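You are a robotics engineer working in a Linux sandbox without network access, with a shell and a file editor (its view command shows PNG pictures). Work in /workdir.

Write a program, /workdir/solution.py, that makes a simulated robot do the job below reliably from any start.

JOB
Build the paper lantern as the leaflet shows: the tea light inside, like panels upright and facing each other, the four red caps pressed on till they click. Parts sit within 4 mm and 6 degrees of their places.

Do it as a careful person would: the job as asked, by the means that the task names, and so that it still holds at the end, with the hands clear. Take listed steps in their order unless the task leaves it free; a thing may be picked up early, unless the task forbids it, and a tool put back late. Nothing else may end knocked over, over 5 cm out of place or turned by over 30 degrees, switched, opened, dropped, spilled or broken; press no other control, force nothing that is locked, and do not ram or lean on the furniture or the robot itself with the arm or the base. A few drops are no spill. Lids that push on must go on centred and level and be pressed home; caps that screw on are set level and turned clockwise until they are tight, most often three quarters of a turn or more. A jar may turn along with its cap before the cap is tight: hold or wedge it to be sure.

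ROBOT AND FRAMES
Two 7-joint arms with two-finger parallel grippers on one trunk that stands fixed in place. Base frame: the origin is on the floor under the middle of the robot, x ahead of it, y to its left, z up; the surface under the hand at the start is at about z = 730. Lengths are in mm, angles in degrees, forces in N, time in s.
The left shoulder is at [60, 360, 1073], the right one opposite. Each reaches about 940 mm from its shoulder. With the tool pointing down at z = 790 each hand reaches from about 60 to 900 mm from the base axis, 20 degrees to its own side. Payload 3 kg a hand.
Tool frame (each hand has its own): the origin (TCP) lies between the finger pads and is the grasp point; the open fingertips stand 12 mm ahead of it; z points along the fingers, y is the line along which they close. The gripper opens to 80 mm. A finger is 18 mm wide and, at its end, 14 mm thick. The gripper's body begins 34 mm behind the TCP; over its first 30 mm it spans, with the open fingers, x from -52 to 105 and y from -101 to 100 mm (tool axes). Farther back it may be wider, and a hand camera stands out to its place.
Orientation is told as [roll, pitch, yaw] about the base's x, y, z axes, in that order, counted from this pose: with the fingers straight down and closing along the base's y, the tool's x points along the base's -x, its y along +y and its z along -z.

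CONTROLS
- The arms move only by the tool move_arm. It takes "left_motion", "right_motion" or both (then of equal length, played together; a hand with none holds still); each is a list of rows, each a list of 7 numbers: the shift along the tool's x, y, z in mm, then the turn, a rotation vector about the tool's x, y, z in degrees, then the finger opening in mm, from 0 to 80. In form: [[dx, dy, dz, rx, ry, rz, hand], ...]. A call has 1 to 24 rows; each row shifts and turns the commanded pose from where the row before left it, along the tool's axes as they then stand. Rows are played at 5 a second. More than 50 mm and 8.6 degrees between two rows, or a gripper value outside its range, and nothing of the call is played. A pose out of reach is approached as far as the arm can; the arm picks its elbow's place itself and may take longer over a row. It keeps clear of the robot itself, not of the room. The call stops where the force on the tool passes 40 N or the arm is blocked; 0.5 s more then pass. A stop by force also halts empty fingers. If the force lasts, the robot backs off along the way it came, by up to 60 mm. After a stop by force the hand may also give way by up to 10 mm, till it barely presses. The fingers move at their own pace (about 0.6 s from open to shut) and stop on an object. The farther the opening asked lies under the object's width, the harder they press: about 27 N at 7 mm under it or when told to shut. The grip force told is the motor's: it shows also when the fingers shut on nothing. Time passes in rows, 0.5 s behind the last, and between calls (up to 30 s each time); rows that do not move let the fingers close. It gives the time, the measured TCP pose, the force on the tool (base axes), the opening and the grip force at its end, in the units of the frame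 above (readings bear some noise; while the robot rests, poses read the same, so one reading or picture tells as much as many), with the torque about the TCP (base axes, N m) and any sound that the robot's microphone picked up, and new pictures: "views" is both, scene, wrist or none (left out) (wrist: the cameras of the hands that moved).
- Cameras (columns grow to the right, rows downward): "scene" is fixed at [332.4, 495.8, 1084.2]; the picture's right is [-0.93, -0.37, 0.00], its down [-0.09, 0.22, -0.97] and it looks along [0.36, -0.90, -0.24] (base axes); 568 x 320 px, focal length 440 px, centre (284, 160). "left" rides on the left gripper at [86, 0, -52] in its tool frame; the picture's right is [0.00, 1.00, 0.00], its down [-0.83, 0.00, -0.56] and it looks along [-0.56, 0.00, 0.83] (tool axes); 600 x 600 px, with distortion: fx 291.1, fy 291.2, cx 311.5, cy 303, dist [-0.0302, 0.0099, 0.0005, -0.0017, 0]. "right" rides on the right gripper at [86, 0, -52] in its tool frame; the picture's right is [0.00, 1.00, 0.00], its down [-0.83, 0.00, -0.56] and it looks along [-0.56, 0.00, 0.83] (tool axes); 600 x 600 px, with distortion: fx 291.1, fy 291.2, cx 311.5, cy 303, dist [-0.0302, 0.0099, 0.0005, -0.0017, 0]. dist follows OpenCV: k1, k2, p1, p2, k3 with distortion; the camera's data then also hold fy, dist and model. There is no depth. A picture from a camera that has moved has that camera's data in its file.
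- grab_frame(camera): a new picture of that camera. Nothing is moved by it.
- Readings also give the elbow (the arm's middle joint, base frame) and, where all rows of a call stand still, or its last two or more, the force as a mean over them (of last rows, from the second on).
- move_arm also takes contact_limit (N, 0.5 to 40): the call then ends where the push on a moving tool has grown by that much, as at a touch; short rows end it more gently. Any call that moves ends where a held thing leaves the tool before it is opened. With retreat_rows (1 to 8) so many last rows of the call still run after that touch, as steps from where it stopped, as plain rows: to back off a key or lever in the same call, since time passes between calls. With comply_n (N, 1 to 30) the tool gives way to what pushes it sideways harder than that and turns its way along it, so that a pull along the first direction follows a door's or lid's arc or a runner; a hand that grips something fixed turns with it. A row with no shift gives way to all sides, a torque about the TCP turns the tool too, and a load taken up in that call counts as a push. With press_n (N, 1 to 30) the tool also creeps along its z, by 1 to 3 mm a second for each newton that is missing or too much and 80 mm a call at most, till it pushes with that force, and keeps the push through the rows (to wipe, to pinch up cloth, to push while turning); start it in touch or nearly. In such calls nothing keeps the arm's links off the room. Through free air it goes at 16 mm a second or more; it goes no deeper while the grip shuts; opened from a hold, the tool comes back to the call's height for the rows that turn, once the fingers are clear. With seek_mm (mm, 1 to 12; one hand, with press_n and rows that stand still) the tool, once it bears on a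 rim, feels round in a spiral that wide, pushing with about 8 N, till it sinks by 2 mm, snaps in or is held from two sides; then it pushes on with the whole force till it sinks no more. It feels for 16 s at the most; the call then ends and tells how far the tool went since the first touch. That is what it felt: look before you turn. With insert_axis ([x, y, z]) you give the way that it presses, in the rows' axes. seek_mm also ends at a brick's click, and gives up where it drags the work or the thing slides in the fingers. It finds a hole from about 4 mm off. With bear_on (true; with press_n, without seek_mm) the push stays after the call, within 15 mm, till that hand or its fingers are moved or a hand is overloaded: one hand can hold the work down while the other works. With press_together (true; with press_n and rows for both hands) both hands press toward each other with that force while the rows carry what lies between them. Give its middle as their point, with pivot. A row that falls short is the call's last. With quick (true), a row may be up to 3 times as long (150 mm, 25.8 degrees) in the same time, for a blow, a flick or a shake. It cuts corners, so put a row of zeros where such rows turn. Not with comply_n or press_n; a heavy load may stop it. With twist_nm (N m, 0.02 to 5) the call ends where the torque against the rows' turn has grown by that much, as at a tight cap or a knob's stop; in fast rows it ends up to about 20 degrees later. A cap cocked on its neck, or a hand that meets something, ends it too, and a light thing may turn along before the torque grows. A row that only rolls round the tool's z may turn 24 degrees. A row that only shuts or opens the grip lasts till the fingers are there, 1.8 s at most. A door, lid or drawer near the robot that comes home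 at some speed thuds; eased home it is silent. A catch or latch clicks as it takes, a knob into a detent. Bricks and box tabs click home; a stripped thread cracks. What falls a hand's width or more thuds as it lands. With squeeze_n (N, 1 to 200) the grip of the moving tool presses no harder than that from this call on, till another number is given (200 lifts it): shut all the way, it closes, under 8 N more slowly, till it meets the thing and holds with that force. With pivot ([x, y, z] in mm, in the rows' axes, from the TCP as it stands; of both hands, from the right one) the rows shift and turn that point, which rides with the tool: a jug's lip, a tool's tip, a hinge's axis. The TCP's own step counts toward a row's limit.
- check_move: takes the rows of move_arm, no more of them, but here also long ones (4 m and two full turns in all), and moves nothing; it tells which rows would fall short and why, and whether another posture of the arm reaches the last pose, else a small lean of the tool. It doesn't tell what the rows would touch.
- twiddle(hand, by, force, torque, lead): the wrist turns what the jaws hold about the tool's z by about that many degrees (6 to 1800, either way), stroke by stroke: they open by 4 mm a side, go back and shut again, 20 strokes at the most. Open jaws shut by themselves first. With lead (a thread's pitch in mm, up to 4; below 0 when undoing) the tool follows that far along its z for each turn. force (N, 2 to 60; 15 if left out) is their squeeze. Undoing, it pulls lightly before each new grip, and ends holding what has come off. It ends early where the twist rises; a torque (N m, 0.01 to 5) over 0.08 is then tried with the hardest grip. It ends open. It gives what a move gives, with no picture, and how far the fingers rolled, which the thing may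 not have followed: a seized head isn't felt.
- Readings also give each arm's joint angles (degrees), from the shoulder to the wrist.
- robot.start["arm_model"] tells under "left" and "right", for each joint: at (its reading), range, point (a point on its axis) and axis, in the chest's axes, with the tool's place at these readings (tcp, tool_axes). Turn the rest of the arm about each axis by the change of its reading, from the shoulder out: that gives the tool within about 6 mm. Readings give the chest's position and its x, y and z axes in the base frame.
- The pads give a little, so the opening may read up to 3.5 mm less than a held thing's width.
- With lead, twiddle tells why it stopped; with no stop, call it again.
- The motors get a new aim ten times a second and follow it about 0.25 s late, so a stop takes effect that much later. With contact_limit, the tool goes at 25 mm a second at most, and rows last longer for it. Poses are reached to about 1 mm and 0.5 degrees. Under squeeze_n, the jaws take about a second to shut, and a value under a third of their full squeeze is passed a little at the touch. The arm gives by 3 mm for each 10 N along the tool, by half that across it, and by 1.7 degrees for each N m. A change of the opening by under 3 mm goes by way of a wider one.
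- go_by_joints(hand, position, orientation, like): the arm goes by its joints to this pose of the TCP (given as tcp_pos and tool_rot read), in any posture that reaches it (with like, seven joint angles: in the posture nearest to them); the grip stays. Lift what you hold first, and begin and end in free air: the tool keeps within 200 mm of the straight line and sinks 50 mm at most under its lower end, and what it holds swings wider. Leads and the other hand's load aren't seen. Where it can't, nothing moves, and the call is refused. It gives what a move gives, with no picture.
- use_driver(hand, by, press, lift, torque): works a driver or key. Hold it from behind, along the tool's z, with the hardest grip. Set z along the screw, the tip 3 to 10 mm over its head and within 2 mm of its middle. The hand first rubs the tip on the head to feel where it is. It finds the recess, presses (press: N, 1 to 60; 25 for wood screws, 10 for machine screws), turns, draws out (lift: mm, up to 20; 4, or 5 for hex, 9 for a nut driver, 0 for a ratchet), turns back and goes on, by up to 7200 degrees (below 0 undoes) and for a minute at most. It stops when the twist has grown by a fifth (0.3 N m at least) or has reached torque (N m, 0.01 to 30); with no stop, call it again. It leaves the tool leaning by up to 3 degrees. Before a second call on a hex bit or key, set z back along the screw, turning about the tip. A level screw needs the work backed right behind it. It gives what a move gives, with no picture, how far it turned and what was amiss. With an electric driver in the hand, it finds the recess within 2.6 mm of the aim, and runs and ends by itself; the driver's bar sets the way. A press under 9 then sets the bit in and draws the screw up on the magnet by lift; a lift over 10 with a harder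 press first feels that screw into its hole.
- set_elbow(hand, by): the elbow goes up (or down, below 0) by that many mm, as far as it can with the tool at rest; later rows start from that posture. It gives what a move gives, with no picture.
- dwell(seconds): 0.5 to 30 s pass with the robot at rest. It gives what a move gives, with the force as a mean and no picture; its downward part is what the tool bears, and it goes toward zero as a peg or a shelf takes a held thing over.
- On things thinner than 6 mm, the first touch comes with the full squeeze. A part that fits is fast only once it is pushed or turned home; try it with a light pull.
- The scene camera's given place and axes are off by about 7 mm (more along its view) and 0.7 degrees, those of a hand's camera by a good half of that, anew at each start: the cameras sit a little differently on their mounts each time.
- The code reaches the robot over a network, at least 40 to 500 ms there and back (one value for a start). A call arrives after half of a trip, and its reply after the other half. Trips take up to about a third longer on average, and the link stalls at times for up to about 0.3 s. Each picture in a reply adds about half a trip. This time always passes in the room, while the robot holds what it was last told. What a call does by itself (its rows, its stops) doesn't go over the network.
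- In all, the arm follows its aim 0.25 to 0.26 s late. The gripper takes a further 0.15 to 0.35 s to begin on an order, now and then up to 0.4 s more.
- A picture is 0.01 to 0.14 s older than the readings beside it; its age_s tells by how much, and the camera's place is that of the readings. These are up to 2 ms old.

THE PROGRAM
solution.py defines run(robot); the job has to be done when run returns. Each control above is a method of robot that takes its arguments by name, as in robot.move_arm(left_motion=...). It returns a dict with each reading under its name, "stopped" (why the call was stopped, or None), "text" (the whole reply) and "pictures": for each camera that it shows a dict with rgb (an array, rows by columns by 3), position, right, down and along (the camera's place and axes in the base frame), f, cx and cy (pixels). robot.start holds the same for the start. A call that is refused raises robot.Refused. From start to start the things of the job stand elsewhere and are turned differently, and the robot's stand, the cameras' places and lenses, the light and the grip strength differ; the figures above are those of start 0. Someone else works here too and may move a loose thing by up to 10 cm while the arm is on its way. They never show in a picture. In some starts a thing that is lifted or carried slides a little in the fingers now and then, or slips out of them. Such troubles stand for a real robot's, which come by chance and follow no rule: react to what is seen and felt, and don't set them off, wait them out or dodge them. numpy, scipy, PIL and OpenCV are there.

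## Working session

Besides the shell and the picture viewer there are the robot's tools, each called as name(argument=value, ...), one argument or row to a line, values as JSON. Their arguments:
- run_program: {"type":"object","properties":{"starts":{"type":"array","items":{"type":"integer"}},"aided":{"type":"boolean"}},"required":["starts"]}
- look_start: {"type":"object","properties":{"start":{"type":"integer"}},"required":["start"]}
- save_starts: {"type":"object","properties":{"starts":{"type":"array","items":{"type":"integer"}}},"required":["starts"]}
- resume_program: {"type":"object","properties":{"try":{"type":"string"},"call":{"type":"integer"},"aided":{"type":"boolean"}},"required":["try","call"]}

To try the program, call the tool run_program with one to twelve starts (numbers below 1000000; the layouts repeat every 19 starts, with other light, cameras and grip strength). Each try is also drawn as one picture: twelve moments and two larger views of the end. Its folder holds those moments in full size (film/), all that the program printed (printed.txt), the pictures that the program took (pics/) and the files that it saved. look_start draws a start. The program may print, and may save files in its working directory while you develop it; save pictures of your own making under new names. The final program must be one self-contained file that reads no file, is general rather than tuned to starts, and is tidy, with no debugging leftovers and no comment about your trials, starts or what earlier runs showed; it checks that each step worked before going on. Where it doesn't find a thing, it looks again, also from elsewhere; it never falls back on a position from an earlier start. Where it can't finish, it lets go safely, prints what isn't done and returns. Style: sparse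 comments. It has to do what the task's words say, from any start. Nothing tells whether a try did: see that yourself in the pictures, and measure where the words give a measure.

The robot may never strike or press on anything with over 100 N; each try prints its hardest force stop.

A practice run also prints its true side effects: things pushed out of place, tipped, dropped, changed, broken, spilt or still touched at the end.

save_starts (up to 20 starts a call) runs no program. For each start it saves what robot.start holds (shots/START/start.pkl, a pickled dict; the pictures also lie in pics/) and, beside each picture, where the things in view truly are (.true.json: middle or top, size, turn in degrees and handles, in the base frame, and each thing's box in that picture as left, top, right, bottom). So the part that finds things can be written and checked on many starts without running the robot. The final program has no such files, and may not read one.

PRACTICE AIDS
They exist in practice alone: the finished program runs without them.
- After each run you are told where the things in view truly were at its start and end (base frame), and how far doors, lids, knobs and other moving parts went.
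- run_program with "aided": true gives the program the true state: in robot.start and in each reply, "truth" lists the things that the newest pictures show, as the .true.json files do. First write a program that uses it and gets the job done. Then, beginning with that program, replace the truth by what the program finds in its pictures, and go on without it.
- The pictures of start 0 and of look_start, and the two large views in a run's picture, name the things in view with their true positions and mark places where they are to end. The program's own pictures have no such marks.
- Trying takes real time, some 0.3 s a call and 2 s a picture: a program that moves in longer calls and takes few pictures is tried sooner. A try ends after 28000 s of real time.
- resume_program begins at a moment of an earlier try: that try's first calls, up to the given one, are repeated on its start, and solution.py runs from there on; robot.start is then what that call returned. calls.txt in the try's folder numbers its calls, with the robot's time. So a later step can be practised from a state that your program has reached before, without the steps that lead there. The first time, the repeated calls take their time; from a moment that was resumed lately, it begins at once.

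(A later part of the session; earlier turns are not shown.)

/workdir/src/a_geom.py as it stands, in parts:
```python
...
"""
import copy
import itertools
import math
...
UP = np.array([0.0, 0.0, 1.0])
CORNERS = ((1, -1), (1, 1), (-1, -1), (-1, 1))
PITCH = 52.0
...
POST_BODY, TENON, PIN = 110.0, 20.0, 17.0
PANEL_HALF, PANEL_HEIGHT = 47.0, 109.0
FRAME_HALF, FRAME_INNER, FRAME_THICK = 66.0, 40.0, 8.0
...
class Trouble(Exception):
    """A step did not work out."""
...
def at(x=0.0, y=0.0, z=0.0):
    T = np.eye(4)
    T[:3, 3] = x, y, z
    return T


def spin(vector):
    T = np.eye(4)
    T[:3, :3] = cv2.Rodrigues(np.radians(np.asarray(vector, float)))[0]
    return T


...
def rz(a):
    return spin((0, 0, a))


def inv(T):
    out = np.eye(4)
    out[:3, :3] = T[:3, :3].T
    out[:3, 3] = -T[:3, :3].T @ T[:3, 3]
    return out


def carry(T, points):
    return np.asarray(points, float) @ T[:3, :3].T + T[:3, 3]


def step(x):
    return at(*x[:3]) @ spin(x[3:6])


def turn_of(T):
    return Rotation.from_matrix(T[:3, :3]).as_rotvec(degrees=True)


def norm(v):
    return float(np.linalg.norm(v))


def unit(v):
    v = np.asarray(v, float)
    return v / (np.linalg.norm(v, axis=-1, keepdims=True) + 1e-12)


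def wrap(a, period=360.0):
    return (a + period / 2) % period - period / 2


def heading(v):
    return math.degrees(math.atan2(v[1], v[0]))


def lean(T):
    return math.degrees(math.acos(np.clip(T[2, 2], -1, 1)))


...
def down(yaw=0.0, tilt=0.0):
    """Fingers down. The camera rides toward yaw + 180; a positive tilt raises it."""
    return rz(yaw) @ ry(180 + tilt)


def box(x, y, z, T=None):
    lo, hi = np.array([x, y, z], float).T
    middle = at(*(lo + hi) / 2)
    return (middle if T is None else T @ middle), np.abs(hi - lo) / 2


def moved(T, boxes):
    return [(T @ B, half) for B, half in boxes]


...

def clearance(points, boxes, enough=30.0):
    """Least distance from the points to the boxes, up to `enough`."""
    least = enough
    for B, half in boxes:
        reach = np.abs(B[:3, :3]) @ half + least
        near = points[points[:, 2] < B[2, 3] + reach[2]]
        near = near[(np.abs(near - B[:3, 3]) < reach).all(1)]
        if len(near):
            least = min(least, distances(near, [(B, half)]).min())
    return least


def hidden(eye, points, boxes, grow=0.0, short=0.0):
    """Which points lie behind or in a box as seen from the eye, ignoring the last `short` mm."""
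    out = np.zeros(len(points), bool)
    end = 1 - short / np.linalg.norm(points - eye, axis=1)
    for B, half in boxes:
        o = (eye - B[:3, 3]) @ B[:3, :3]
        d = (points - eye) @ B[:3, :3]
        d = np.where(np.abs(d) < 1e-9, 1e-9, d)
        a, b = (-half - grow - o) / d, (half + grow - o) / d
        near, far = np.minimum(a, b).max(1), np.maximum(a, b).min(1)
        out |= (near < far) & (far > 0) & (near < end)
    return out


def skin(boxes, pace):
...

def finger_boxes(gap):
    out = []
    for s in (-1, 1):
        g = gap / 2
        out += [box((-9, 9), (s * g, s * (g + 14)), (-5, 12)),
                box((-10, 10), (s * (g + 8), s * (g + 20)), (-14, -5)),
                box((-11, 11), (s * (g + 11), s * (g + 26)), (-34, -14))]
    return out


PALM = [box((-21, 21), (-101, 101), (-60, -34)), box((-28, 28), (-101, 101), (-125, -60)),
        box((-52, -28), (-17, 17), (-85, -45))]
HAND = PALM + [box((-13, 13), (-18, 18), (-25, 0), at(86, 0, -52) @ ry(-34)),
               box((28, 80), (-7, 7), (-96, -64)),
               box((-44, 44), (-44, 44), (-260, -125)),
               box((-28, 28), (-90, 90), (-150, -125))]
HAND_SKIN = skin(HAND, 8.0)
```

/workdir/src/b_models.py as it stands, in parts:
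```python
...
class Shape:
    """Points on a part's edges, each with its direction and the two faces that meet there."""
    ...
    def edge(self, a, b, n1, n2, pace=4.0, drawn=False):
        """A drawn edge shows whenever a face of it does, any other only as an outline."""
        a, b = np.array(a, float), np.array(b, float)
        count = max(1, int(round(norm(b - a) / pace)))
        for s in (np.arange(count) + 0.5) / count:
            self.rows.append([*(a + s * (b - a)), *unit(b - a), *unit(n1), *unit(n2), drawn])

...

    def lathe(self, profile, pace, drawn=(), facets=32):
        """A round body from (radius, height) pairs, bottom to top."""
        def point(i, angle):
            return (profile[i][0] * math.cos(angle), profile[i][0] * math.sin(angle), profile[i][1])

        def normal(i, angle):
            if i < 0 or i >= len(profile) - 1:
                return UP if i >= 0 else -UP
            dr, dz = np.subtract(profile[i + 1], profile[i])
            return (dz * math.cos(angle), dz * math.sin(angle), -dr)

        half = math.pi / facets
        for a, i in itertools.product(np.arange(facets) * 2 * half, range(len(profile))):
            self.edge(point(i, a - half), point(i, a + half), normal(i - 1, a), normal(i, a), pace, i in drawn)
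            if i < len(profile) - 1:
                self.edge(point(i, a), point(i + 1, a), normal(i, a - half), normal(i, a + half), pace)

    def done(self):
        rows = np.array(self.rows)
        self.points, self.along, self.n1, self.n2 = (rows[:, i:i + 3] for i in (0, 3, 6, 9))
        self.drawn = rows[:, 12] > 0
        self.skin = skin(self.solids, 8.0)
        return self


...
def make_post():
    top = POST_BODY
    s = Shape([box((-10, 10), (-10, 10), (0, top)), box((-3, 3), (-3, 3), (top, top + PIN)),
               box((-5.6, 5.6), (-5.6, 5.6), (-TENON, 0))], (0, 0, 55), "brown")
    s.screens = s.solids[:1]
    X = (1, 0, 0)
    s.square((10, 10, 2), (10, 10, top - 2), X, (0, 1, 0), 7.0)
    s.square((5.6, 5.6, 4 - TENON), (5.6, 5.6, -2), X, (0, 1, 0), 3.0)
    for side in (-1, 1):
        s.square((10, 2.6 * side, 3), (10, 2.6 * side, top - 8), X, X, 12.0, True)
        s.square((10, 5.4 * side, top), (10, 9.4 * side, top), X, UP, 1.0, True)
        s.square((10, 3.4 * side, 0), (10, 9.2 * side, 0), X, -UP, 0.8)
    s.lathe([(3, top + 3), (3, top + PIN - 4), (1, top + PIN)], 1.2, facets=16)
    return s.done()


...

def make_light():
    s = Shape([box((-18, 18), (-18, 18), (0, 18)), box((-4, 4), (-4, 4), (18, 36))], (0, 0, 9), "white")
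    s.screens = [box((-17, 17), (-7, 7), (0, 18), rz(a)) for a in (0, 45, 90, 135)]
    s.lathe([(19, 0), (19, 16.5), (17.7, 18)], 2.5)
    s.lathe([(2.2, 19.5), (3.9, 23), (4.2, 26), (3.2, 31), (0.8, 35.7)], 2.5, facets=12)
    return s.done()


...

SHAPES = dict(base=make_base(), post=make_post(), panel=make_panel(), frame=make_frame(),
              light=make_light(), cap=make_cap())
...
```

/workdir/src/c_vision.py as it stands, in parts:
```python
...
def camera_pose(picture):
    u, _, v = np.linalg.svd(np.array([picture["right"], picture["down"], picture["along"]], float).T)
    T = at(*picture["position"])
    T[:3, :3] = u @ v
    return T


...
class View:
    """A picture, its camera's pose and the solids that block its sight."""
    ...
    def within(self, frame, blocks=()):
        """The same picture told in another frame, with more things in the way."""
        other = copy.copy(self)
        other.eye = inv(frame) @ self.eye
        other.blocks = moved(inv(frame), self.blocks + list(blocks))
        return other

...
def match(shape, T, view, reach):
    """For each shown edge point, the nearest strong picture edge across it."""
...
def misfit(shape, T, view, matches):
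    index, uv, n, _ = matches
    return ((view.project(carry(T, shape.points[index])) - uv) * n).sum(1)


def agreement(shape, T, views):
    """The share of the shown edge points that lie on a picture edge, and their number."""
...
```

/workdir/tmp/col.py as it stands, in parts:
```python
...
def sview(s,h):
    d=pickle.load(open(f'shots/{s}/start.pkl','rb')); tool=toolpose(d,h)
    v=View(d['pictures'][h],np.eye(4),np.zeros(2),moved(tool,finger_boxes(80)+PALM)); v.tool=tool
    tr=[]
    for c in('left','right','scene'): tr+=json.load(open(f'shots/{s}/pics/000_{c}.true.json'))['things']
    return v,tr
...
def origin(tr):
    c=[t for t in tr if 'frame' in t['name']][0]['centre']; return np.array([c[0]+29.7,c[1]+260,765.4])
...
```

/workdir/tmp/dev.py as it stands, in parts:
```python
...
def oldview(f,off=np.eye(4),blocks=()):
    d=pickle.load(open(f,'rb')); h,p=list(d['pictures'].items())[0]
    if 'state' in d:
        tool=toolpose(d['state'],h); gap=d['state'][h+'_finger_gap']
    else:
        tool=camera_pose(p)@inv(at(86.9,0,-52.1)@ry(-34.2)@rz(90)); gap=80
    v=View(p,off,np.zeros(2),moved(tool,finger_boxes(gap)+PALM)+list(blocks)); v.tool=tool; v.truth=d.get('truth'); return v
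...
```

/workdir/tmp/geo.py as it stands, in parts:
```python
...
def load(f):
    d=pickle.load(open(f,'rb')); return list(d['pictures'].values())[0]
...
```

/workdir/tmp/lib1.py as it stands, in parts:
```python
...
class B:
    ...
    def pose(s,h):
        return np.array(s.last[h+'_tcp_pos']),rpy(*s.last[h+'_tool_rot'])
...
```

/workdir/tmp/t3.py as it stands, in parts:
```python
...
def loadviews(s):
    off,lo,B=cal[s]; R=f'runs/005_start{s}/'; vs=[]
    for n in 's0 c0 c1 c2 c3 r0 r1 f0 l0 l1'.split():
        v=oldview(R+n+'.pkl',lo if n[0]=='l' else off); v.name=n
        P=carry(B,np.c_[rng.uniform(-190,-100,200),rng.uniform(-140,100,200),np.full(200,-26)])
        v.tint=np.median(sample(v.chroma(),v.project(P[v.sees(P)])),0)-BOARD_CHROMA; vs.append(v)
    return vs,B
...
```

View /workdir/tmp/a.png

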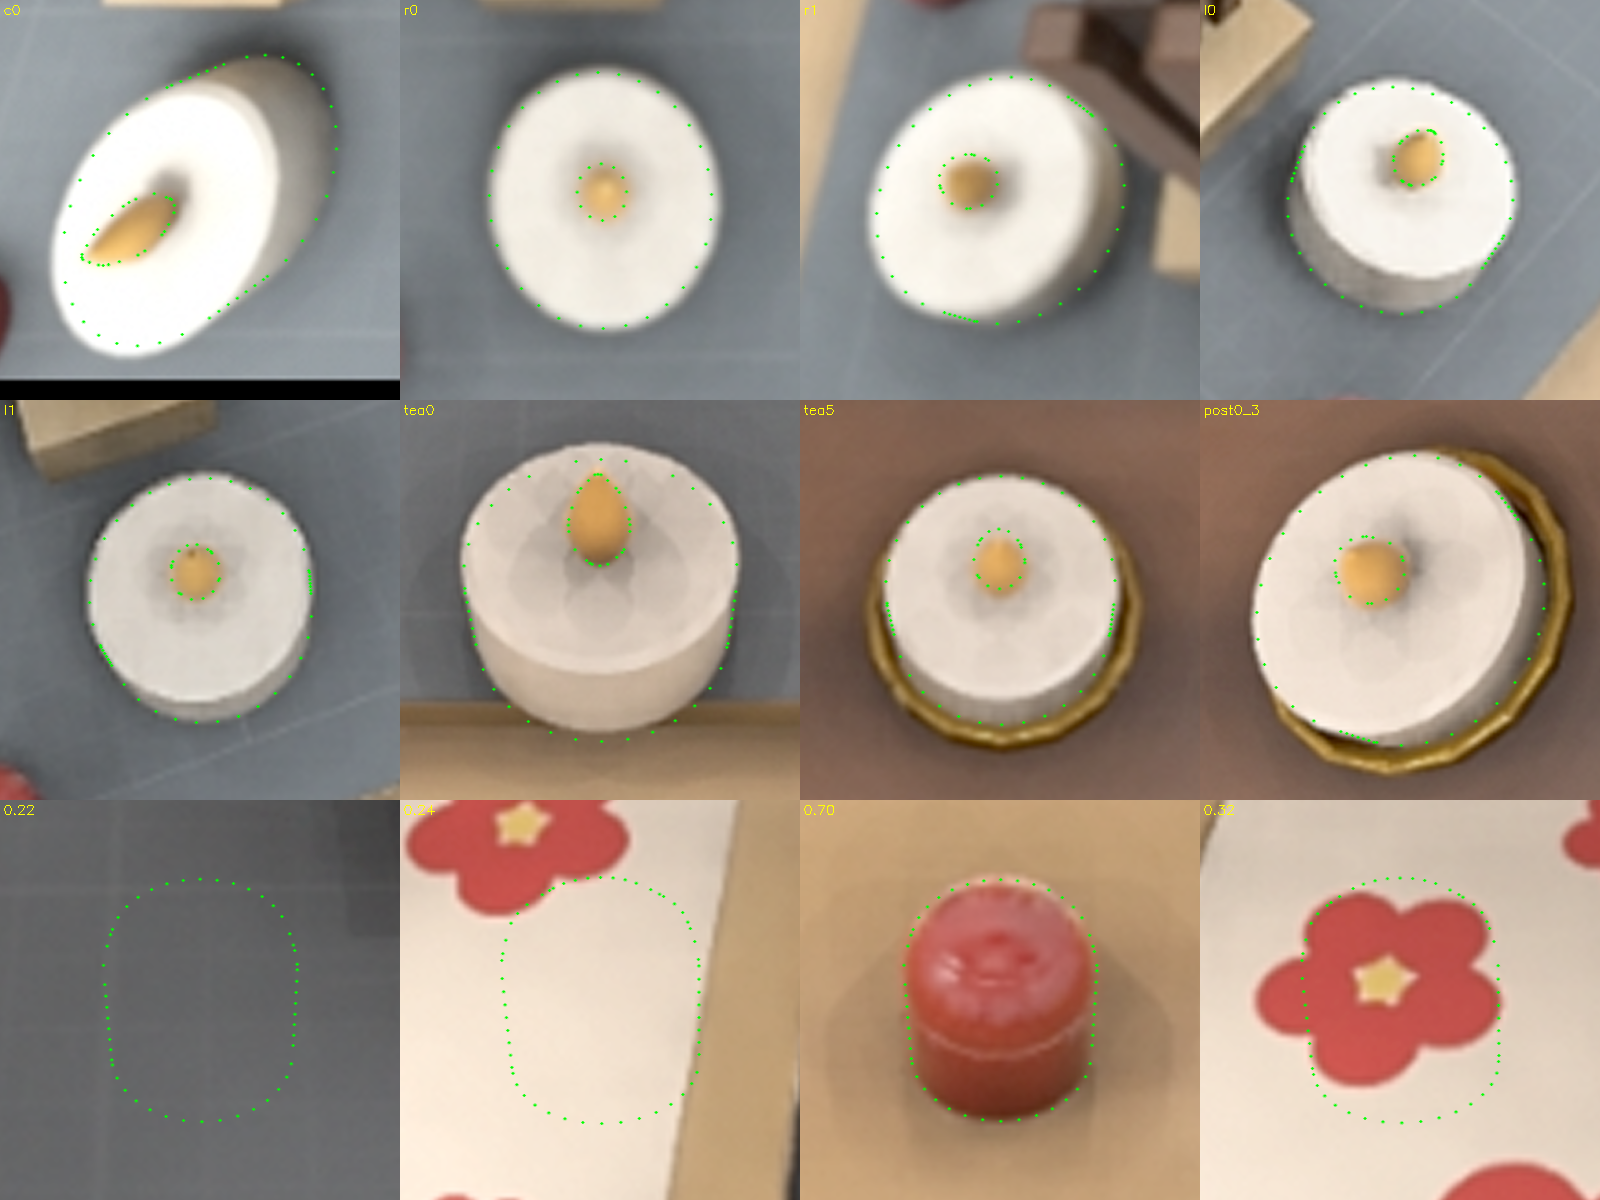

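```bash
cd /workdir && cat > tmp/t5.py <<'E'
import sys; sys.argv=sys.argv[:1]
exec(open('/workdir/tmp/t3.py').read())
def light(p):
    s = Shape([], (0, 0, 9), "white")
    s.screens = [box((-17, 17), (-7, 7), (0, 19), rz(a)) for a in (0, 45, 90, 135)]
    s.lathe([(p[0], 0), (p[0], p[1]), (p[2], p[3])], 100, drawn=(1,))
    s.lathe([(p[4], 22), (p[5], 25), (p[6], 29),(p[7],33), (0.5, p[8])], 100, facets=12)
    s.solids=s.screens
    return s.done()
def cap(p):
    s = Shape([box((-9, 9), (-9, 9), (0, 18))], (0, 0, 9), "red")
    s.lathe([(p[0], 0), (p[0], 11.5), (p[1], 14.5), (p[2], 16.6), (2.5, p[3])], 100)
    return s.done()
def fit(mk,p,items):
    p=np.array(p,float); p0=p.copy(); n=len(p); x=np.r_[p,np.zeros(2*len(items))]
    for reach in (3.5,2.5,1.5,1.5):
        sh=mk(x[:n]); Ts=lambda x:[T@at(x[n+2*i],x[n+2*i+1]) for i,(T,vs) in enumerate(items)]
        M=[[match(sh,T,v,reach) for v in vs] for T,(_,vs) in zip(Ts(x),items)]
        def res(x):
            sh=mk(x[:n]); return np.concatenate([misfit(sh,T,v,m) for T,(_,vs),ms in zip(Ts(x),items,M) for v,m in zip(vs,ms)]+[(x[:n]-p0)*.1])
        x=least_squares(res,x,loss='cauchy',f_scale=.6,max_nfev=8).x
        print(x[:n],[round(agreement(mk(x[:n]),T,vs)[0],2) for T,(_,vs) in zip(Ts(x),items)])
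off=step(np.load('tmp/off1.npy')); R='runs/004_start1/'
def W(s):
    vs,B=loadviews(s)
    parts=[('base',B)]+[('post',B@T) for T in POST_SLOTS]+[('panel',B@T) for T in PANEL_SLOTS]+[('frame',B@FRAME_SLOT)]
    so=moved(B,FIXTURES)+[b for k,T in parts for b in moved(T,SHAPES[k].solids)]
    return [v.within(np.eye(4),so) for v in vs]
w0,w2,w3=W(0),W(2),W(3)
fit(light,[19,18.5,17.7,20,3,4,3.7,2.3,36],[(at(578.4,-302.9,739),w0),(at(516,-328.5,739.4),w2),(at(592.2,-40.3,739.4),w3),(at(518,-353,739.4),[oldview(R+'tea0.pkl',off)])])
fit(cap,[9,8,6,18],[(at(757.47,-441.35,739),w0),(at(619.4,-544.2,739),w0),(at(631.2,-318.4,739.4),w2),(at(760.6,-317.4,739.4),w3),(at(444.7,-155.9,730.4),[oldview(R+'cap2_0.pkl',off)])])
E
python3 tmp/t5.py
```

```text
[18.99 18.3  17.77 19.89  4.51  4.37  3.52  1.76 35.09] [np.float64(0.83), np.float64(0.73), np.float64(0.78), np.float64(0.88)]
[18.98 18.28 18.57 19.17  4.24  4.34  3.47  1.74 35.08] [np.float64(0.84), np.float64(0.73), np.float64(0.8), np.float64(0.89)]
[18.91 18.05 18.95 18.76  4.13  4.37  3.44  1.77 35.08] [np.float64(0.85), np.float64(0.75), np.float64(0.81), np.float64(0.9)]
[18.61 17.39 19.1  18.58  4.16  4.34  3.46  1.81 35.14] [np.float64(0.86), np.float64(0.77), np.float64(0.81), np.float64(0.9)]
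[ 8.66  8.16  6.58 18.  ] [np.float64(0.93), np.float64(0.93), np.float64(0.8), np.float64(0.9), np.float64(0.89)]
[ 8.61  8.16  6.71 18.  ] [np.float64(0.94), np.float64(0.92), np.float64(0.81), np.float64(0.91), np.float64(0.92)]
[ 8.59  8.18  6.7  18.  ] [np.float64(0.94), np.float64(0.92), np.float64(0.81), np.float64(0.91), np.float64(0.92)]
[ 8.59  8.18  6.71 18.  ] [np.float64(0.94), np.float64(0.92), np.float64(0.81), np.float64(0.91), np.float64(0.92)]
```

```bash
cd /workdir && grep -h '^N' runs/005_start2/printed.txt | sort -k2,2 -s | cut -c1-130; python3 - <<'E'
import pickle
d=pickle.load(open('/workdir/runs/004_start1/cap2_5.pkl','rb')); print(d['state']['text'][:1500])
d=pickle.load(open('/workdir/runs/004_start1/post1_4.pkl','rb')); print(d['state']['stopped'])
E
```

```text
N 1x15 0 [3.7, 1.4, 1.1, 1.0, 1.2, 1.1] [  0.1   0.4 -15.1] [  0.2   0.3 -15.1] 1.0
N 1x15 1 [1.0, 1.1, 0.4, 0.8, 0.9, 1.1] [  0.3   0.1 -14.3] [  0.3   0.1 -14.5] 1.0
N 1x15 2 [2.7, 0.7, 0.7, 0.9, 0.8, 0.8] [ -0.3  -1.5 -14.4] [ -0.3  -1.5 -14.6] 1.0
N 1x15 3 [0.7, 0.3] [ -0.6  -0.5 -14.8] [ -0.4  -0.5 -15. ] 1.0
N 1x15 4 [2.3, 1.0, 0.6, 1.1, 0.7, 0.6] [ -0.4   0.  -14.2] [ -0.3  -0.1 -14.4] 1.0
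N 1x15 5 [1.5, 0.9, 0.4, 0.8, 1.9, 0.4] [  0.5   0.  -14.5] [  0.5  -0.2 -14.4] 0.9
N 1x2 0 [1.3, 0.4, 0.7, 0.9, 0.6, 0.7] [-0.1  0.2 -2.6] [ 0.   0.2 -2.5] 1.0
N 1x2 1 [0.8, 0.2] [ 0.6 -0.9 -1.9] [ 0.5 -0.8 -2.1] 1.0
N 1x2 2 [2.9, 0.6, 0.2] [ 0.   0.1 -1.1] [ 0.1  0.1 -1. ] 0.9
N 1x2 3 [1.0, 0.8, 0.4, 0.4, 0.7, 0.4] [ 0.6 -0.9 -1.9] [ 0.5 -0.9 -1.9] 0.9
N 1x2 4 [1.0, 1.1, 0.3] [-0.6  0.7 -1.6] [-0.3  0.4 -1.2] 1.0
N 1x2 5 [0.6, 0.7, 1.2, 0.6, 0.9, 1.3] [-0.1  0.2 -2. ] [ 0.   0.2 -1.9] 1.0
N 1x4 0 [3.6, 0.3] [ 0.9  0.3 -3.5] [ 0.9  0.2 -3.4] 0.9
N 1x4 1 [1.4, 0.6, 0.6, 0.9, 0.5, 1.1] [-0.3 -0.1 -4.9] [-0.2  0.1 -4.2] 1.0
N 1x4 2 [1.2, 1.0, 0.7, 0.6, 1.2, 0.5] [ 0.4 -0.8 -4.1] [ 0.5 -0.9 -4. ] 1.0
N 1x4 3 [1.1, 0.8, 0.9, 0.5, 0.4, 1.1] [-0.6 -0.6 -3. ] [-0.5 -0.6 -3.2] 0.9
N 1x4 4 [1.2, 0.7, 0.6, 0.7, 1.3, 0.5] [-0.1  0.  -3.8] [-0.1  0.  -3.8] 1.0
N 1x4 5 [1.1, 0.8, 0.3] [ 0.5  0.4 -4.4] [ 0.7  0.3 -4.2] 1.0
N 4x1 0 [0.9, 0.5, 0.4, 0.5, 1.6, 0.5] [-1.1 -0.6 -3.4] [-1.  -0.5 -3.3] 1.5
N 4x1 1 [2.3, 1.1, 0.5, 0.5, 1.3, 0.7] [ 1.2 -0.4 -3.3] [ 1.2 -0.3 -3.3] 1.6
N 4x1 2 [2.2, 0.4, 0.6, 0.5, 1.2, 0.5] [-0.2  1.  -4. ] [-0.3  1.1 -3.9] 1.5
N 4x1 3 [1.7, 0.8, 0.7, 1.0, 0.9, 0.8] [ 0.3 -0.3 -3.6] [ 0.2 -0.2 -3.5] 1.6
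N 4x1 4 [1.8, 1.1, 1.0, 1.2, 0.8, 0.8] [-0.2 -0.9 -4.1] [-0.3 -0.9 -4. ] 1.6
N 4x1 5 [1.3, 0.7, 1.4, 0.9, 0.9, 0.6] [ 1.1  0.5 -4.8] [ 1.1  0.5 -4.6] 1.6
N cl1x4 0 [2.1, 1.3, 0.5, 0.4, 0.4, 0.4] [-0.7 -0.5 -4.3] [-0.6 -0.4 -4. ] 0.9
N cl1x4 1 [1.8, 1.4, 0.9, 1.1, 0.8, 0.6] [-0.3  0.1 -4.4] [-0.2  0.1 -4.2] 1.0
N cl1x4 2 [2.0, 1.3, 0.5, 0.5, 0.5, 1.6] [ 0.2 -0.3 -3.9] [ 0.1 -0.2 -3.9] 1.0
N cl1x4 3 [2.0, 0.7, 0.8, 1.4, 0.9, 0.6] [ 0.9  0.6 -4.2] [ 0.9  0.5 -4.2] 0.9
N cl1x4 4 [1.1, 0.8, 0.8, 0.7, 1.0, 0.9] [-0.8 -0.2 -4.4] [-0.8 -0.1 -4.7] 0.9
N cl1x4 5 [1.5, 0.7, 1.0, 0.8, 1.2, 0.7] [ 0.8  0.6 -2.9] [ 0.7  0.6 -3.2] 0.9
N comply 0 [1.2, 0.8, 0.2] [ 0.   0.2 -4.1] [-0.1  0.2 -4.1] 1.2
N comply 1 [1.3, 0.6, 0.7, 0.6, 0.5, 0.5] [ 0.1 -0.2 -3.9] [ 0.2 -0.2 -3.9] 1.2
N comply 2 [2.5, 1.2, 1.1, 1.2, 0.5, 0.8] [ 0.1  0.  -3.7] [ 0.2  0.  -3.6] 1.2
N comply 3 [0.9, 0.2] [ 0.3  0.3 -3.4] [ 0.4  0.2 -3.2] 1.1
N comply 4 [0.5, 0.4, 1.2, 0.7, 0.7, 0.6] [-0.3  0.  -4.1] [-0.2  0.  -3.9] 1.2
N comply 5 [1.3, 0.2] [ 0.   0.7 -4.2] [ 0.1  0.5 -3.8] 1.2
N press 0 [0.6, 0.6, 0.9, 0.7, 0.7, 0.8] [ 0.3 -0.2 -1.2] [ 0.3 -0.2 -1. ] 1.0
N press 1 [1.0, 1.1, 1.1, 1.0, 0.8, 0.7] [0.2 0.1 0.1] [0.1 0.1 0.1] 1.0
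t: 350.8
left_tcp_pos: [449.5, 298.1, 1049.6]
left_tool_rot: [0.1, -0.1, 0.0]
left_wrist_force: [0.3, 0.4, 0.1]
left_wrist_torque: [0.02, -0.02, -0.03]
left_finger_gap: 30.3
left_gripper_force: 0.1
left_joint angles: [11.1, -25.5, -1.9, 148.1, -1.2, 57.4, 10.0]
left_elbow: [-1.3, 374.8, 1395.7]
right_tcp_pos: [651.9, -231.9, 889.5]
right_tool_rot: [-0.2, 0.0, 0.1]
right_wrist_force: [0.3, 0.2, 0.3]
right_wrist_torque: [-0.03, -0.04, 0.02]
right_finger_gap: 16.7
right_gripper_force: 44.0
right_joint angles: [10.6, 23.5, 1.8, 115.0, -1.3, 41.5, 13.1]
right_elbow: [258.7, -318.6, 1327.7]
right joints allow a turn about the tool's z of: [140.0, -260.0]
chest position: [-0.0, -0.0, 1072.8]
chest axes: [[1.0, 0.0, 0.0], [0.0, 1.0, 0.0], [0.0, 0.0, 1.0]]
stops so far: 3, the hardest at 45 N
stopped in row 8 (right hand): the force on the tool changed by as much as was asked; the commanded pose now lies on the row's line, as far along as the tool got
```

```bash
cd /workdir && python3 - <<'E'
s=open('src/b_models.py').read()
s=s.replace('''    def lathe(self, profile, pace, drawn=(), facets=32):
        """A round body from (radius, height) pairs, bottom to top."""''','''    def lathe(self, profile, pace, drawn=(), facets=32, foot=True):
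        """A round body from (radius, height) pairs, bottom to top. Without a foot it grows out of something."""''')
s=s.replace('''            self.edge(point(i, a - half), point(i, a + half), normal(i - 1, a), normal(i, a), pace, i in drawn)
''','''            if i or foot:
                self.edge(point(i, a - half), point(i, a + half), normal(i - 1, a), normal(i, a), pace, i in drawn)
''')
s=s.replace("(1, top + PIN)], 1.2, facets=16)","(1, top + PIN)], 1.2, facets=16, foot=False)")
a=s.index('def make_light'); b=s.index('SHAPES =')
s=s[:a]+'''def round_solid(radius, height):
    return [box((-0.924 * radius, 0.924 * radius), (-0.383 * radius, 0.383 * radius), (0, height), rz(a))
            for a in (0, 45, 90, 135)]


def make_light():
    s = Shape(round_solid(19, 19.5) + [box((-4, 4), (-4, 4), (19, 36))], (0, 0, 10), "white")
    s.screens = round_solid(18.4, 19)
    s.lathe([(18.9, 0), (18.9, 18.2), (18.3, 19.5)], 2.0, drawn=(1,))
    s.lathe([(4.1, 22), (4.35, 25), (3.45, 29), (1.8, 33), (0.5, 35.2)], 2.5, facets=12, foot=False)
    return s.done()


def make_cap():
    s = Shape(round_solid(9, 18), (0, 0, 9), "red")
    s.lathe([(8.6, 0), (8.6, 11.5), (8.2, 14.5), (6.7, 16.6), (2.5, 18)], 1.5)
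    return s.done()


'''+s[b:]
open('src/b_models.py','w').write(s)
E
cat > src/d_arm.py <<'E'


# ---------------------------------------------------------------- the arms

WRIST, WRIST_OFFSET, ARM_REACH, ROLL_RANGE = 207.0, 88.0, 700.0, 148.0


def raised(T, height):
    return at(0, 0, height) @ T


def tool_lean(T):
    return 180 - lean(T)


@functools.lru_cache(None)
def finger_skin(opening):
    return skin(finger_boxes(opening), 4.0)


def room(T, solids, opening, load=None):
    """The least gap that the hand, its fingers and the points of its load leave at pose T."""
    least = clearance(carry(T, HAND_SKIN), solids) - 3
    least = clearance(carry(T, finger_skin(round(opening))), solids, least)
    return least if load is None else clearance(carry(T, load), solids, least)


class Arm:
    def __init__(self, robot, state, side):
        self.robot, self.state, self.side = robot, state, side
        self.sign = 1 if side == "left" else -1
        self.shoulder = np.add(state["arm_model"][side]["point"][0], state["chest position"])
        self.read_pose()
        self.mount = inv(self.pose) @ camera_pose(state["pictures"][side])
        self.offset, self.tint = np.eye(4), np.zeros(2)
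        self.opening = 80.0
        self.load = self.hold = None

    def read(self, name):
        return self.state[f"{self.side}_{name}"]

    def read_pose(self):
        self.pose = at(*self.read("tcp_pos"))
        self.pose[:3, :3] = Rotation.from_euler("xyz", self.read("tool_rot"), degrees=True).as_matrix() * (-1, 1, -1)

    @property
    def gap(self):
        return float(np.clip(self.read("finger_gap"), 0, 80))

    def solids(self):
        return moved(self.pose, HAND + finger_boxes(self.gap))

    def look(self):
        picture = self.robot.grab_frame(camera=self.side)["pictures"][self.side]
        self.pose = camera_pose(picture) @ inv(self.mount)
        return View(picture, self.offset, self.tint, moved(self.pose, PALM + finger_boxes(self.gap)))

    def facing(self, point, yaw, tilt, distance, aside=0.0, below=0.0):
        """The tool pose from which the camera has the point at that place before it."""
        T = down(yaw, tilt)
        return at(*(point - carry(T @ self.mount, (aside, -below, distance)))) @ T

    def split(self, T):
        """A tool pose as position, swing off the vertical, and yaw counted within the wrist's range."""
        axis = np.cross(-UP, T[:3, 2])
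        swing = unit(axis) * tool_lean(T)
        middle = self.middle_yaw(T)
        return np.r_[T[:3, 3], swing[:2], middle + wrap(heading(-(spin(-swing) @ T)[:3, 0]) - middle)]

    def middle_yaw(self, T):
        return heading(T[:3, 3] - self.shoulder) - 45 * self.sign

    def spare_reach(self, T):
        d = T[:3, 3] - WRIST * T[:3, 2] - self.shoulder
        along = d @ T[:3, 2]
        return ARM_REACH - math.hypot(along, math.sqrt(max(d @ d - along ** 2, 0)) - WRIST_OFFSET)

    def reaches(self, T):
        return self.spare_reach(T) >= 0 and abs(self.split(T)[5] - self.middle_yaw(T)) <= ROLL_RANGE

    def between(self, a, b, pace, turn=8.0):
        a, b = self.split(a), self.split(b)
        d = b - a
        count = max(1, math.ceil(max(norm(d[:3]) / pace, (norm(d[3:5]) + abs(d[5])) / turn)))
        return [at(*v[:3]) @ spin((v[3], v[4], 0)) @ down(v[5]) for v in np.linspace(a, b, count + 1)[1:]]

    def rows(self, path, pace, turn=8.0, pause=1):
        out, last = [], self.pose
        for goal in path:
            for T in self.between(last, goal, pace, turn):
                change = inv(last) @ T
                out.append([*map(float, change[:3, 3]), *map(float, turn_of(change)), self.opening])
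                last = T
            out += self.still(pause)
        return out

    def still(self, count):
        return [[0.0] * 6 + [self.opening]] * count

    def can(self, path):
        rows = self.rows(path, 1000, 70, 0)[:24]
        try:
            return "fall short:" not in self.robot.check_move(**{self.side + "_motion": rows})["text"]
        except self.robot.Refused:
            return False

    def play(self, rows, **options):
        """Plays the rows and tells why they were stopped, if they were."""
        for i in range(0, len(rows), 24):
            try:
                self.state.update(self.robot.move_arm(**{self.side + "_motion": rows[i:i + 24]}, **options))
            except self.robot.Refused as refusal:
                raise Trouble(f"a move was refused: {refusal}")
            self.read_pose()
            if self.load:
                self.load.pose = self.pose @ self.hold
                if self.gap < self.load.width - 2.8 or "left the" in (self.state["stopped"] or ""):
                    part, self.load = self.load, None
                    part.lost = True
                    raise Trouble(f"the {part.name} slipped out of the fingers")
            if self.state["stopped"]:
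                return self.state["stopped"]
        return None

    def go(self, *path, pace=40.0, **options):
        return self.play(self.rows(path, pace), **options)

    def set_fingers(self, opening):
        self.opening = float(np.clip(opening, 0, 80))
        self.play(self.still(3))

    def align(self, goal, tip=(0, 0, 0), within=0.3):
        """Small yielding moves till the point `tip` of the tool is where the goal has it."""
        for attempt in range(8):
            error = carry(goal, tip) - carry(self.pose, tip)
            askew = norm(turn_of(inv(self.pose) @ goal)) > 0.6 + 0.15 * attempt
            if not askew and norm(error * (1, 1, 0.4)) < within + 0.03 * attempt:
                return True
            if askew or norm(error) > 8:
                self.go(goal, pace=8.0, contact_limit=8)
            else:
                self.play(self.rows([at(*error) @ self.pose], 4.0, pause=0), comply_n=5)
        return False

    def press(self, force, rows, **options):
        """Creeps straight down till it bears with that force."""
        axis = [float(v) for v in -self.pose[2, :3]]
        return self.play(self.still(rows), press_n=force, insert_axis=axis, **options)

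    def route(self, goal, solids, opening):
        """Up, across and down again, no higher than needed. None if there is no such way."""
        load = carry(self.hold, self.load.shape.skin) if self.load else None
        opening = self.gap if self.load else max(self.gap, opening)
        start, choices = self.pose, []
        at_start, at_goal = (room(T, solids, opening, load) for T in (start, goal))

        def least(a, b, needed):
            gap = 30.0
            for T in self.between(a, b, 15, 8):
                gap = min(gap, room(T, solids, opening, load))
                if gap < needed:
                    break
            return gap

        def within_reach(T):
            inward = unit((self.shoulder - T[:3, 3]) * (1, 1, 0))
            return at(*inward * min(self.spare_reach(T), 0) * -1.15) @ T

        for lift in (0, 20, 45, 70, 100, 130, 165, 200, 240):
            level = max(start[2, 3], goal[2, 3]) + lift
            a, b = (within_reach(raised(T, level - T[2, 3])) for T in (start, goal))
            if least(start, a, -50) < min(at_start - 1.5, 3) or least(goal, b, -50) < min(at_goal - 1.5, 3):
                continue
            gap = min(least(a, b, 5), room(a, solids, opening, load))
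            path = [T for T, end in ((a, start), (b, goal)) if norm(T[:3, 3] - end[:3, 3]) > 3] + [goal]
            if gap >= 16 and self.can(path):
                return path
            if 5 <= gap < 16:
                choices.append((gap, path))
        return next((path for _, path in sorted(choices, key=lambda c: -c[0]) if self.can(path)), None)
E
sed -i 's/^import itertools/import functools\nimport itertools/' src/a_geom.py
grep -h -i -A3 'fall short\|check' runs/003_start1/printed.txt | head -20 | cut -c1-400
```

```text
{'stopped': None, 'text': 'right hand would fall short: row 1 (row 1: the arm is stretched; short by 75.0 mm and 0.0 degrees; no clear posture reaches the last pose from here)', 'right hand would fall short': 'row 1 (row 1: the arm is stretched; short by 75.0 mm and 0.0 degrees; no clear posture reaches the last pose from here)', 'truth': [{'name': 'battery tea light', 'centre': [518.0, -354.0, 75
t: 64.9
left_tcp_pos: [450.0, 298.9, 1049.4]
left_tool_rot: [0.0, 0.0, 0.1]
```

```bash
cd /workdir && cat > src/e_plan.py <<'E'


# ---------------------------------------------------------------- where to grip

ROUND = tuple(range(0, 360, 15))
TILTS = sorted(range(-55, 56, 5), key=abs)


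def grips_of(kind):
    """Tool poses in the part's frame that hold it, each with a cost."""
    if kind == "frame":
        options = [(abs(tilt) + extra, at(-PITCH - 1, 0, z) @ down(yaw, tilt)) for yaw in (90, -90)
                   for tilt in TILTS[:7] for z, extra in ((7, 0), (10, 2), (13.5, 6), (15, 10))]
    elif kind == "panel":
        options = [(abs(tilt) + 0.6 * abs(x), at(x, 0, PANEL_HEIGHT - 4) @ down(0, tilt))
                   for tilt in TILTS for x in (0, -14, 14, -28, 28)]
    else:
        heights = dict(light=(21, 23, 24.5), post=(98, 102), cap=(13.5, 15, 16.5))[kind]
        options = [(0.5 * abs(tilt) + 2 * i, at(0, 0, z) @ down(0, tilt)) for tilt in TILTS for i, z in enumerate(heights)]
    return sorted((o for o in options if clearance(carry(o[1], HAND_SKIN), SHAPES[kind].solids) > 2), key=lambda o: o[0])


# Per kind: width between the pads, the turns that leave it unchanged, and how far it goes into or over its seat.
KINDS = dict(base=(0, (0,), 0), light=(38, ROUND, 8), post=(20, (0, 90, 180, 270), TENON),
             panel=(4, (0, 180), POST_BODY), frame=(26, (0, 90, 180, 270), PIN), cap=(17.4, ROUND, PIN - FRAME_THICK))
GRIPS = {kind: grips_of(kind) for kind in KINDS if kind != "base"}


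class Part:
    def __init__(self, kind, name, pose=None):
        self.kind, self.name, self.pose, self.shape = kind, name, pose, SHAPES[kind]
        self.width, self.turns, self.entry = KINDS[kind]
        self.lost = pose is None
        self.built = False

    def solids(self):
        return moved(self.pose, self.shape.solids)

    @property
    def middle(self):
        return carry(self.pose, self.shape.middle)


Stance = collections.namedtuple("Stance", "cost part tool opening")


def stances(arm, part, pose, grip, rise):
    """The tool poses within reach for a grip on the part at `pose`, cheapest first."""
    found = []
    for turn in part.turns:
        T = pose @ rz(turn) @ grip
        spare = min(arm.spare_reach(T), arm.spare_reach(raised(T, rise)))
        if spare >= 0 and tool_lean(T) < 62 and arm.reaches(T):
            roll = abs(arm.split(T)[5] - heading(T[:3, 3] - arm.shoulder))
            found.append(Stance(0.25 * tool_lean(T) + 0.03 * roll + 0.5 * max(0, 12 - spare), pose @ rz(turn), T, 0))
    return sorted(found, key=lambda s: s.cost)


def roomiest(options, width, solids, limit):
    """The cheapest stance once tight room is counted in, if any stays under the limit."""
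    best = None
    for option, (extra, dear) in itertools.product(options, ((13, 0), (7, 6))):
        cost = option.cost + dear
        if cost >= limit or room(option.tool, solids, width + extra) < 1:
            continue
        gap = 7.0
        for height in (7, 20, 40, 65, 95, 130):
            gap = min(gap, room(raised(option.tool, height), solids, width + extra))
            if gap < 2:
                break
        cost += 4 * (7 - gap)
        if gap >= 2 and cost < limit:
            best, limit = option._replace(cost=cost, opening=width + extra), cost
    return best


def plan_move(arm, part, seat, solids, limit=120.0, barred=()):
    """The best way for the arm to take the part to the seat: (cost, stance to take, stance to leave) or None."""
    best = None
    for index, (cost, grip) in enumerate(GRIPS[part.kind]):
        if cost >= limit:
            break
        if index in barred:
            continue
        takes, leaves = stances(arm, part, part.pose, grip, 25), stances(arm, part, seat, grip, part.entry + 12)
        if not takes or not leaves:
            continue
        take = roomiest(takes, part.width, solids, limit - cost - leaves[0].cost)
        leave = take and roomiest(leaves, part.width, solids, limit - cost - take.cost)
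        if leave:
            limit = cost + take.cost + leave.cost
            best = (limit, take, leave, index)
    return best
E
sed -i 's/^import copy/import collections\nimport copy/' src/a_geom.py
cat > tmp/t6.py <<'E'
__name__='x'; exec(open('/workdir/tmp/col.py').read())
def world(s):
    d=pickle.load(open(f'shots/{s}/start.pkl','rb')); tr=sview(s,'right')[1]; B=at(*origin(tr))
    caps=sorted(set(tuple(t['centre']) for t in tr if 'cap' in t['name'])); tea=[t['centre'] for t in tr if 'tea' in t['name']][0]
    P=[Part('base','base',B),Part('light','light',at(*tea[:2],tea[2]-17.6))]+[Part('post','post',B@T) for T in POST_SLOTS]+[Part('panel','panel',B@T) for T in PANEL_SLOTS]+[Part('frame','frame',B@FRAME_SLOT)]+[Part('cap','cap',at(c[0],c[1],c[2]-8.6)) for c in caps]
    return Arm(None,d,'right'),Arm(None,d,'left'),B,P
def show(p,arm): return '-' if not p else f'{p[0]:.0f}'+(f'(t{tool_lean(p[1].tool):.0f},y{arm.split(p[1].tool)[5]:.0f})' if p[0]>14 else '')
if len(sys.argv)>1:
  for s in range(19):
    R,L,B,P=world(s); t=time.time(); out=[]
    sol=lambda *w: moved(B,FIXTURES)+[b for p in P if p not in w for b in p.solids()]
    seats=[B]+[B@at(52*a,52*b) for a,b in CORNERS]
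    seq=list(zip(P[1:6],seats))+[(P[6],B@at(52,0)@rz(90)),(P[8],B@at(-52,0)@rz(90)),(P[7],B@at(0,-52)),(P[9],B@at(0,52)),(P[10],B@at(0,0,110))]
    hist={i:[] for i in range(4)}
    for p,seat in seq:
        for i,c in enumerate(P[11:]): 
            if p.kind in('light','post') or p is P[6]: hist[i].append(show(plan_move(R,c,B@at(-150,-100,-26),sol(c),limit=90),R).split('(')[0])
        pl=plan_move(R,p,seat,sol(p)); o=show(pl,R)
        if p.kind=='panel' and(not pl or pl[0]>25): o+='['+show(plan_move(R,p,B@PANEL_SLOTS[0],sol(p)),R)+'|'+show(plan_move(L,p,B@PANEL_SLOTS[0],sol(p)),L)+']'
        out.append(o); p.pose=seat
    print(s,*out,round(time.time()-t,1))
    for i,c in enumerate(P[11:]):
        pl=plan_move(R,c,B@at(52,52,118),sol(c))
        if not pl or pl[0]>22: print('    cap',(inv(B)@c.pose)[:2,3],show(pl,R),hist[i])
E
python3 tmp/t6.py 1
```

```text
0 0 1 1 1 3 4 4 2 52(t30,y90)[54(t30,y90)|70(t35,y-90)] 2 31.9
    cap [-37.7 102. ] - ['-', '-', '-', '-', '22', '20']
1 0 1 1 1 3 4 4 2 44(t25,y90)[45(t25,y90)|4] 3 1.9
    cap [-107.7   12. ] 29(t25,y15) ['0', '0', '0', '0', '1', '8']
2 0 1 1 1 3 4 4 2 44(t25,y90)[45(t25,y90)|4] 3 48.9
    cap [41.3 98. ] - ['-', '-', '-', '-', '-', '-']
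3 22(t20,y0) 1 5 1 18(t15,y0) 6 38(t20,y90)[37(t20,y90)|4] 2 -[-|17(t5,y-90)] 3 29.5
    cap [72.3 99. ] - ['-', '-', '-', '-', '-', '-']
    cap [ 101.3 -114. ] - ['13', '13', '-', '-', '-', '-']
4 0 1 1 1 3 4 4 2 2 2 48.9
5 0 1 1 1 15(t5,y90) 4 15(t5,y90) 2 -[86(t40,y90)|40(t20,y-90)] 3 32.1
    cap [-98.7 -79. ] 35(t30,y0) ['0', '0', '0', '0', '12', '12']
    cap [-26.7  96. ] - ['-', '-', '-', '-', '19', '17']
6 3 1 1 1 3 4 4 2 44(t25,y90)[45(t25,y90)|4] 3 7.0
    cap [ -52.7 -107. ] 32(t25,y90) ['2', '2', '2', '2', '24', '24']
7 0 1 1 1 3 4 4 2 2 2 9.4
    cap [-103.7   59. ] 31(t25,y0) ['17', '17', '0', '0', '1', '29']
8 0 1 1 1 15(t5,y90) 4 15(t5,y90) 2 -[86(t40,y90)|40(t20,y-90)] 3 25.4
    cap [  93.3 -111. ] - ['10', '10', '-', '-', '-', '-']
    cap [112.3 -58. ] - ['17', '17', '-', '-', '-', '-']
9 3 1 1 1 3 4 4 2 44(t25,y90)[45(t25,y90)|4] 3 21.6
10 0 1 1 1 3 4 4 2 44(t25,y90)[45(t25,y90)|4] 3 8.0
    cap [  56.3 -111. ] 31(t25,y75) ['1', '1', '14', '14', '14', '14']
11 0 1 1 1 3 4 4 2 44(t25,y90)[45(t25,y90)|4] 3 2.1
    cap [-108.7   16. ] 28(t20,y0) ['1', '0', '0', '0', '1', '7']
12 0 1 1 1 15(t5,y90) 4 15(t5,y90) 2 -[86(t40,y90)|40(t20,y-90)] 3 3.7
    cap [  95.3 -123. ] - ['11', '11', '16', '16', '16', '16']
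13 1 1 1 1 3 4 4 2 44(t25,y90)[45(t25,y90)|4] 3 4.6
    cap [ -66.7 -103. ] 36(t30,y60) ['1', '1', '1', '1', '17', '17']
14 0 1 1 1 3 4 4 2 44(t25,y90)[45(t25,y90)|4] 3 2.9
15 0 1 1 1 3 4 4 2 44(t25,y90)[45(t25,y90)|4] 3 12.7
    cap [110.3  54. ] - ['12', '12', '12', '-', '-', '-']
16 0 1 1 1 3 4 4 2 2 3 33.5
    cap [-31.7  97. ] - ['-', '-', '-', '-', '14', '19']
17 0 1 1 1 3 4 4 2 44(t25,y90)[45(t25,y90)|4] 3 30.4
    cap [ 91.3 112. ] - ['-', '-', '-', '-', '-', '-']
18 0 1 5 1 18(t15,y0) 6 38(t20,y90)[37(t20,y90)|4] 2 -[-|17(t5,y-90)] 3 38.4
    cap [-86.7 100. ] 32(t25,y-75) ['-', '-', '35', '2', '2', '9']
    cap [ 54.3 107. ] - ['-', '-', '-', '-', '-', '-']
```

```bash
cd /workdir && python3 - <<'E'
s=open('src/a_geom.py').read()
a=s.index('def clearance'); b=s.index('def hidden')
s=s[:a]+'''def clearance(these, those, enough=30.0):
    """The least gap between two lists of boxes, up to `enough`, by their separating axes."""
    if not these or not those:
        return enough
    (A, a), (B, b) = (map(np.array, zip(*boxes)) for boxes in (these, those))
    reach_a, reach_b = (np.einsum("nij,nj->ni", np.abs(T[:, :3, :3]), half) for T, half in ((A, a), (B, b)))
    i, j = np.nonzero((np.abs(A[:, None, :3, 3] - B[:, :3, 3]) - reach_a[:, None] - reach_b).max(2) < enough)
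    if not len(i):
        return enough
    Ra, Rb = A[i, :3, :3], B[j, :3, :3]
    u, v = Ra.transpose(0, 2, 1), Rb.transpose(0, 2, 1)
    axes = np.concatenate([u, v, unit(np.cross(u[:, :, None], v[:, None]).reshape(-1, 9, 3) + 1e-9)], 1)
    gaps = (np.abs(axes @ (A[i, :3, 3] - B[j, :3, 3])[..., None])
            - np.abs(axes @ Ra) @ a[i, :, None] - np.abs(axes @ Rb) @ b[j, :, None])
    return min(enough, float(gaps.max(1).min()))


'''+s[b:]
s=s.replace("HAND_SKIN = skin(HAND, 8.0)\n","").replace("def finger_boxes(gap)","@functools.lru_cache(64)\ndef finger_boxes(gap)")
s=s.rstrip()+"\nPADDED_HAND = [(B, half + 2) for B, half in HAND]\n"
s=s.replace("(np.linalg.norm(v, axis=-1, keepdims=True) + 1e-12)","(np.linalg.norm(v, axis=-1, keepdims=True) + 1e-30)")
open('src/a_geom.py','w').write(s)
s=open('src/d_arm.py').read()
a=s.index('@functools.lru_cache(None)'); b=s.index('class Arm')
s=s[:a]+'''def room(T, solids, opening, load=(), enough=30.0):
    """The least gap that the hand, its fingers and its load leave at pose T."""
    return clearance(moved(T, [*PADDED_HAND, *finger_boxes(opening), *load]), solids, enough)


'''+s[b:]
s=s.replace("load = carry(self.hold, self.load.shape.skin) if self.load else None","load = moved(self.hold, self.load.shape.solids) if self.load else ()")
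open('src/d_arm.py','w').write(s)
s=open('src/e_plan.py').read()
s=s.replace("clearance(carry(o[1], HAND_SKIN), SHAPES[kind].solids) > 2","clearance(moved(o[1], HAND), SHAPES[kind].solids) > 0.9")
s=s.replace("room(option.tool, solids, width + extra) < 1","room(option.tool, solids, width + extra, enough=1) < 1").replace("solids, width + extra))","solids, width + extra, enough=7))")
open('src/e_plan.py','w').write(s)
E
cat > tmp/t7.py <<'E'
import sys; A=sys.argv[1:]; sys.argv=sys.argv[:1]
exec(open('/workdir/tmp/t6.py').read())
for s in map(int,A):
    R,L,B,P=world(s); t=time.time(); out=[]
    sol=lambda *w: moved(B,FIXTURES)+[b for p in P if p not in w for b in p.solids()]
    caps=P[11:]
    final=lambda c: moved(B,FIXTURES+[box((-66,66),(-66,66),(0,136))])+[b for p in [P[0]]+caps if p is not c for b in p.solids()]
    stuck=[c for c in caps if not plan_move(R,c,B@at(52,52,118),final(c),limit=45)]
    P[1].pose=B
    posts=P[2:6]; socks=[B@at(52*a,52*b) for a,b in CORNERS]; n=0
    while True:
        for c in list(stuck):
            spot=B@at(-160,-100+60*n,-26)
            pl=plan_move(R,c,spot,sol(c),limit=70)
            if pl: out.append(f'CAP{(inv(B)@c.pose)[:2,3].round()}'+show(pl,R)); c.pose=spot; stuck.remove(c); n+=1
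        if not posts: break
        pairs=[(i,j) for j in range(len(socks)) for i in range(len(posts))]
        if stuck: c=stuck[0]; pairs.sort(key=lambda ij: norm(posts[ij[0]].middle-c.middle)-norm(socks[ij[1]][:3,3]-c.middle))
        for i,j in pairs:
            pl=plan_move(R,posts[i],socks[j],sol(posts[i]),limit=60)
            if pl: break
        out.append(f'{(inv(B)@posts[i].pose)[0,3]:.0f}>{(inv(B)@socks[j])[:2,3]}'+show(pl,R)); posts.pop(i).pose=socks.pop(j)
    print(s,*out,'STUCK' if stuck else '',round(time.time()-t,1))
E
python3 tmp/t7.py 0 2 3 4 5 8 12 15 16 17 18
```

```text
0 CAP[-135. -264.]0 CAP[   3. -161.]2 CAP[  62. -250.]5 -56>[ 52. -52.]1 CAP[-38. 102.]18(t5,y90) -108>[52. 52.]1 -4>[-52. -52.]1 48>[-52.  52.]3  3.3
2 CAP[-150.   55.]0 CAP[-98. 104.]41(t30,y90) CAP[ -74. -139.]0 48>[-52. -52.]1 CAP[41. 98.]3 -108>[ 52. -52.]1 -56>[52. 52.]1 -4>[-52.  52.]1  3.9
3 CAP[-185.  184.]1 CAP[   6. -137.]0 CAP[ 101. -114.]13 48>[-52. -52.]17(t10,y180) -4>[ 52. -52.]1 -56>[-52.  52.]1 -108>[52. 52.]5 STUCK 3.8
4 CAP[-229.  -60.]0 CAP[ -37. -167.]2 48>[-52. -52.]1 CAP[105. 147.]22(t15,y-30) -4>[ 52. -52.]1 -56>[-52.  52.]1 -108>[52. 52.]1 STUCK 6.3
5 CAP[-258.   34.]0 CAP[-99. -79.]0 CAP[ -10. -142.]0 -4>[ 52. -52.]1 -56>[-52. -52.]1 CAP[-27.  96.]20(t0,y90) -108>[52. 52.]1 48>[-52.  52.]8  4.2
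8 CAP[-179.  -84.]0 CAP[-150. -201.]0 CAP[  93. -111.]10 CAP[112. -58.]17(t15,y-0) -108>[ 52. -52.]1 -56>[52. 52.]1 -4>[-52. -52.]1 48>[-52.  52.]8  2.0
12 CAP[-172. -162.]0 CAP[-136. -189.]0 CAP[  60. -300.]5 CAP[  95. -123.]11 -108>[ 52. -52.]1 -56>[52. 52.]1 -4>[-52. -52.]1 48>[-52.  52.]8  2.0
15 CAP[-123.   71.]1 CAP[-109.  -85.]0 CAP[  83. -261.]0 CAP[110.  54.]12 -108>[ 52. -52.]1 -56>[52. 52.]1 -4>[-52. -52.]1 48>[-52.  52.]3  2.3
16 CAP[-187. -157.]0 CAP[-128. -252.]1 CAP[  46. -169.]1 -56>[ 52. -52.]1 -4>[-52. -52.]1 CAP[-32.  97.]2 -108>[52. 52.]1 48>[-52.  52.]3  4.2
17 CAP[-260.  -42.]0 CAP[-214.   27.]10 CAP[-136.   93.]19(t10,y15) 48>[-52. -52.]1 CAP[ 91. 112.]19(t5,y15) -108>[ 52. -52.]1 -56>[52. 52.]1 -4>[-52.  52.]1  3.5
18 CAP[-170. -129.]0 CAP[-100. -109.]0 -108>[ 52. -52.]1 CAP[-87. 100.]37(t25,y75) 48>[-52. -52.]17(t10,y180) -4>[-52.  52.]1 -56>[52. 52.]6 STUCK 5.9
```

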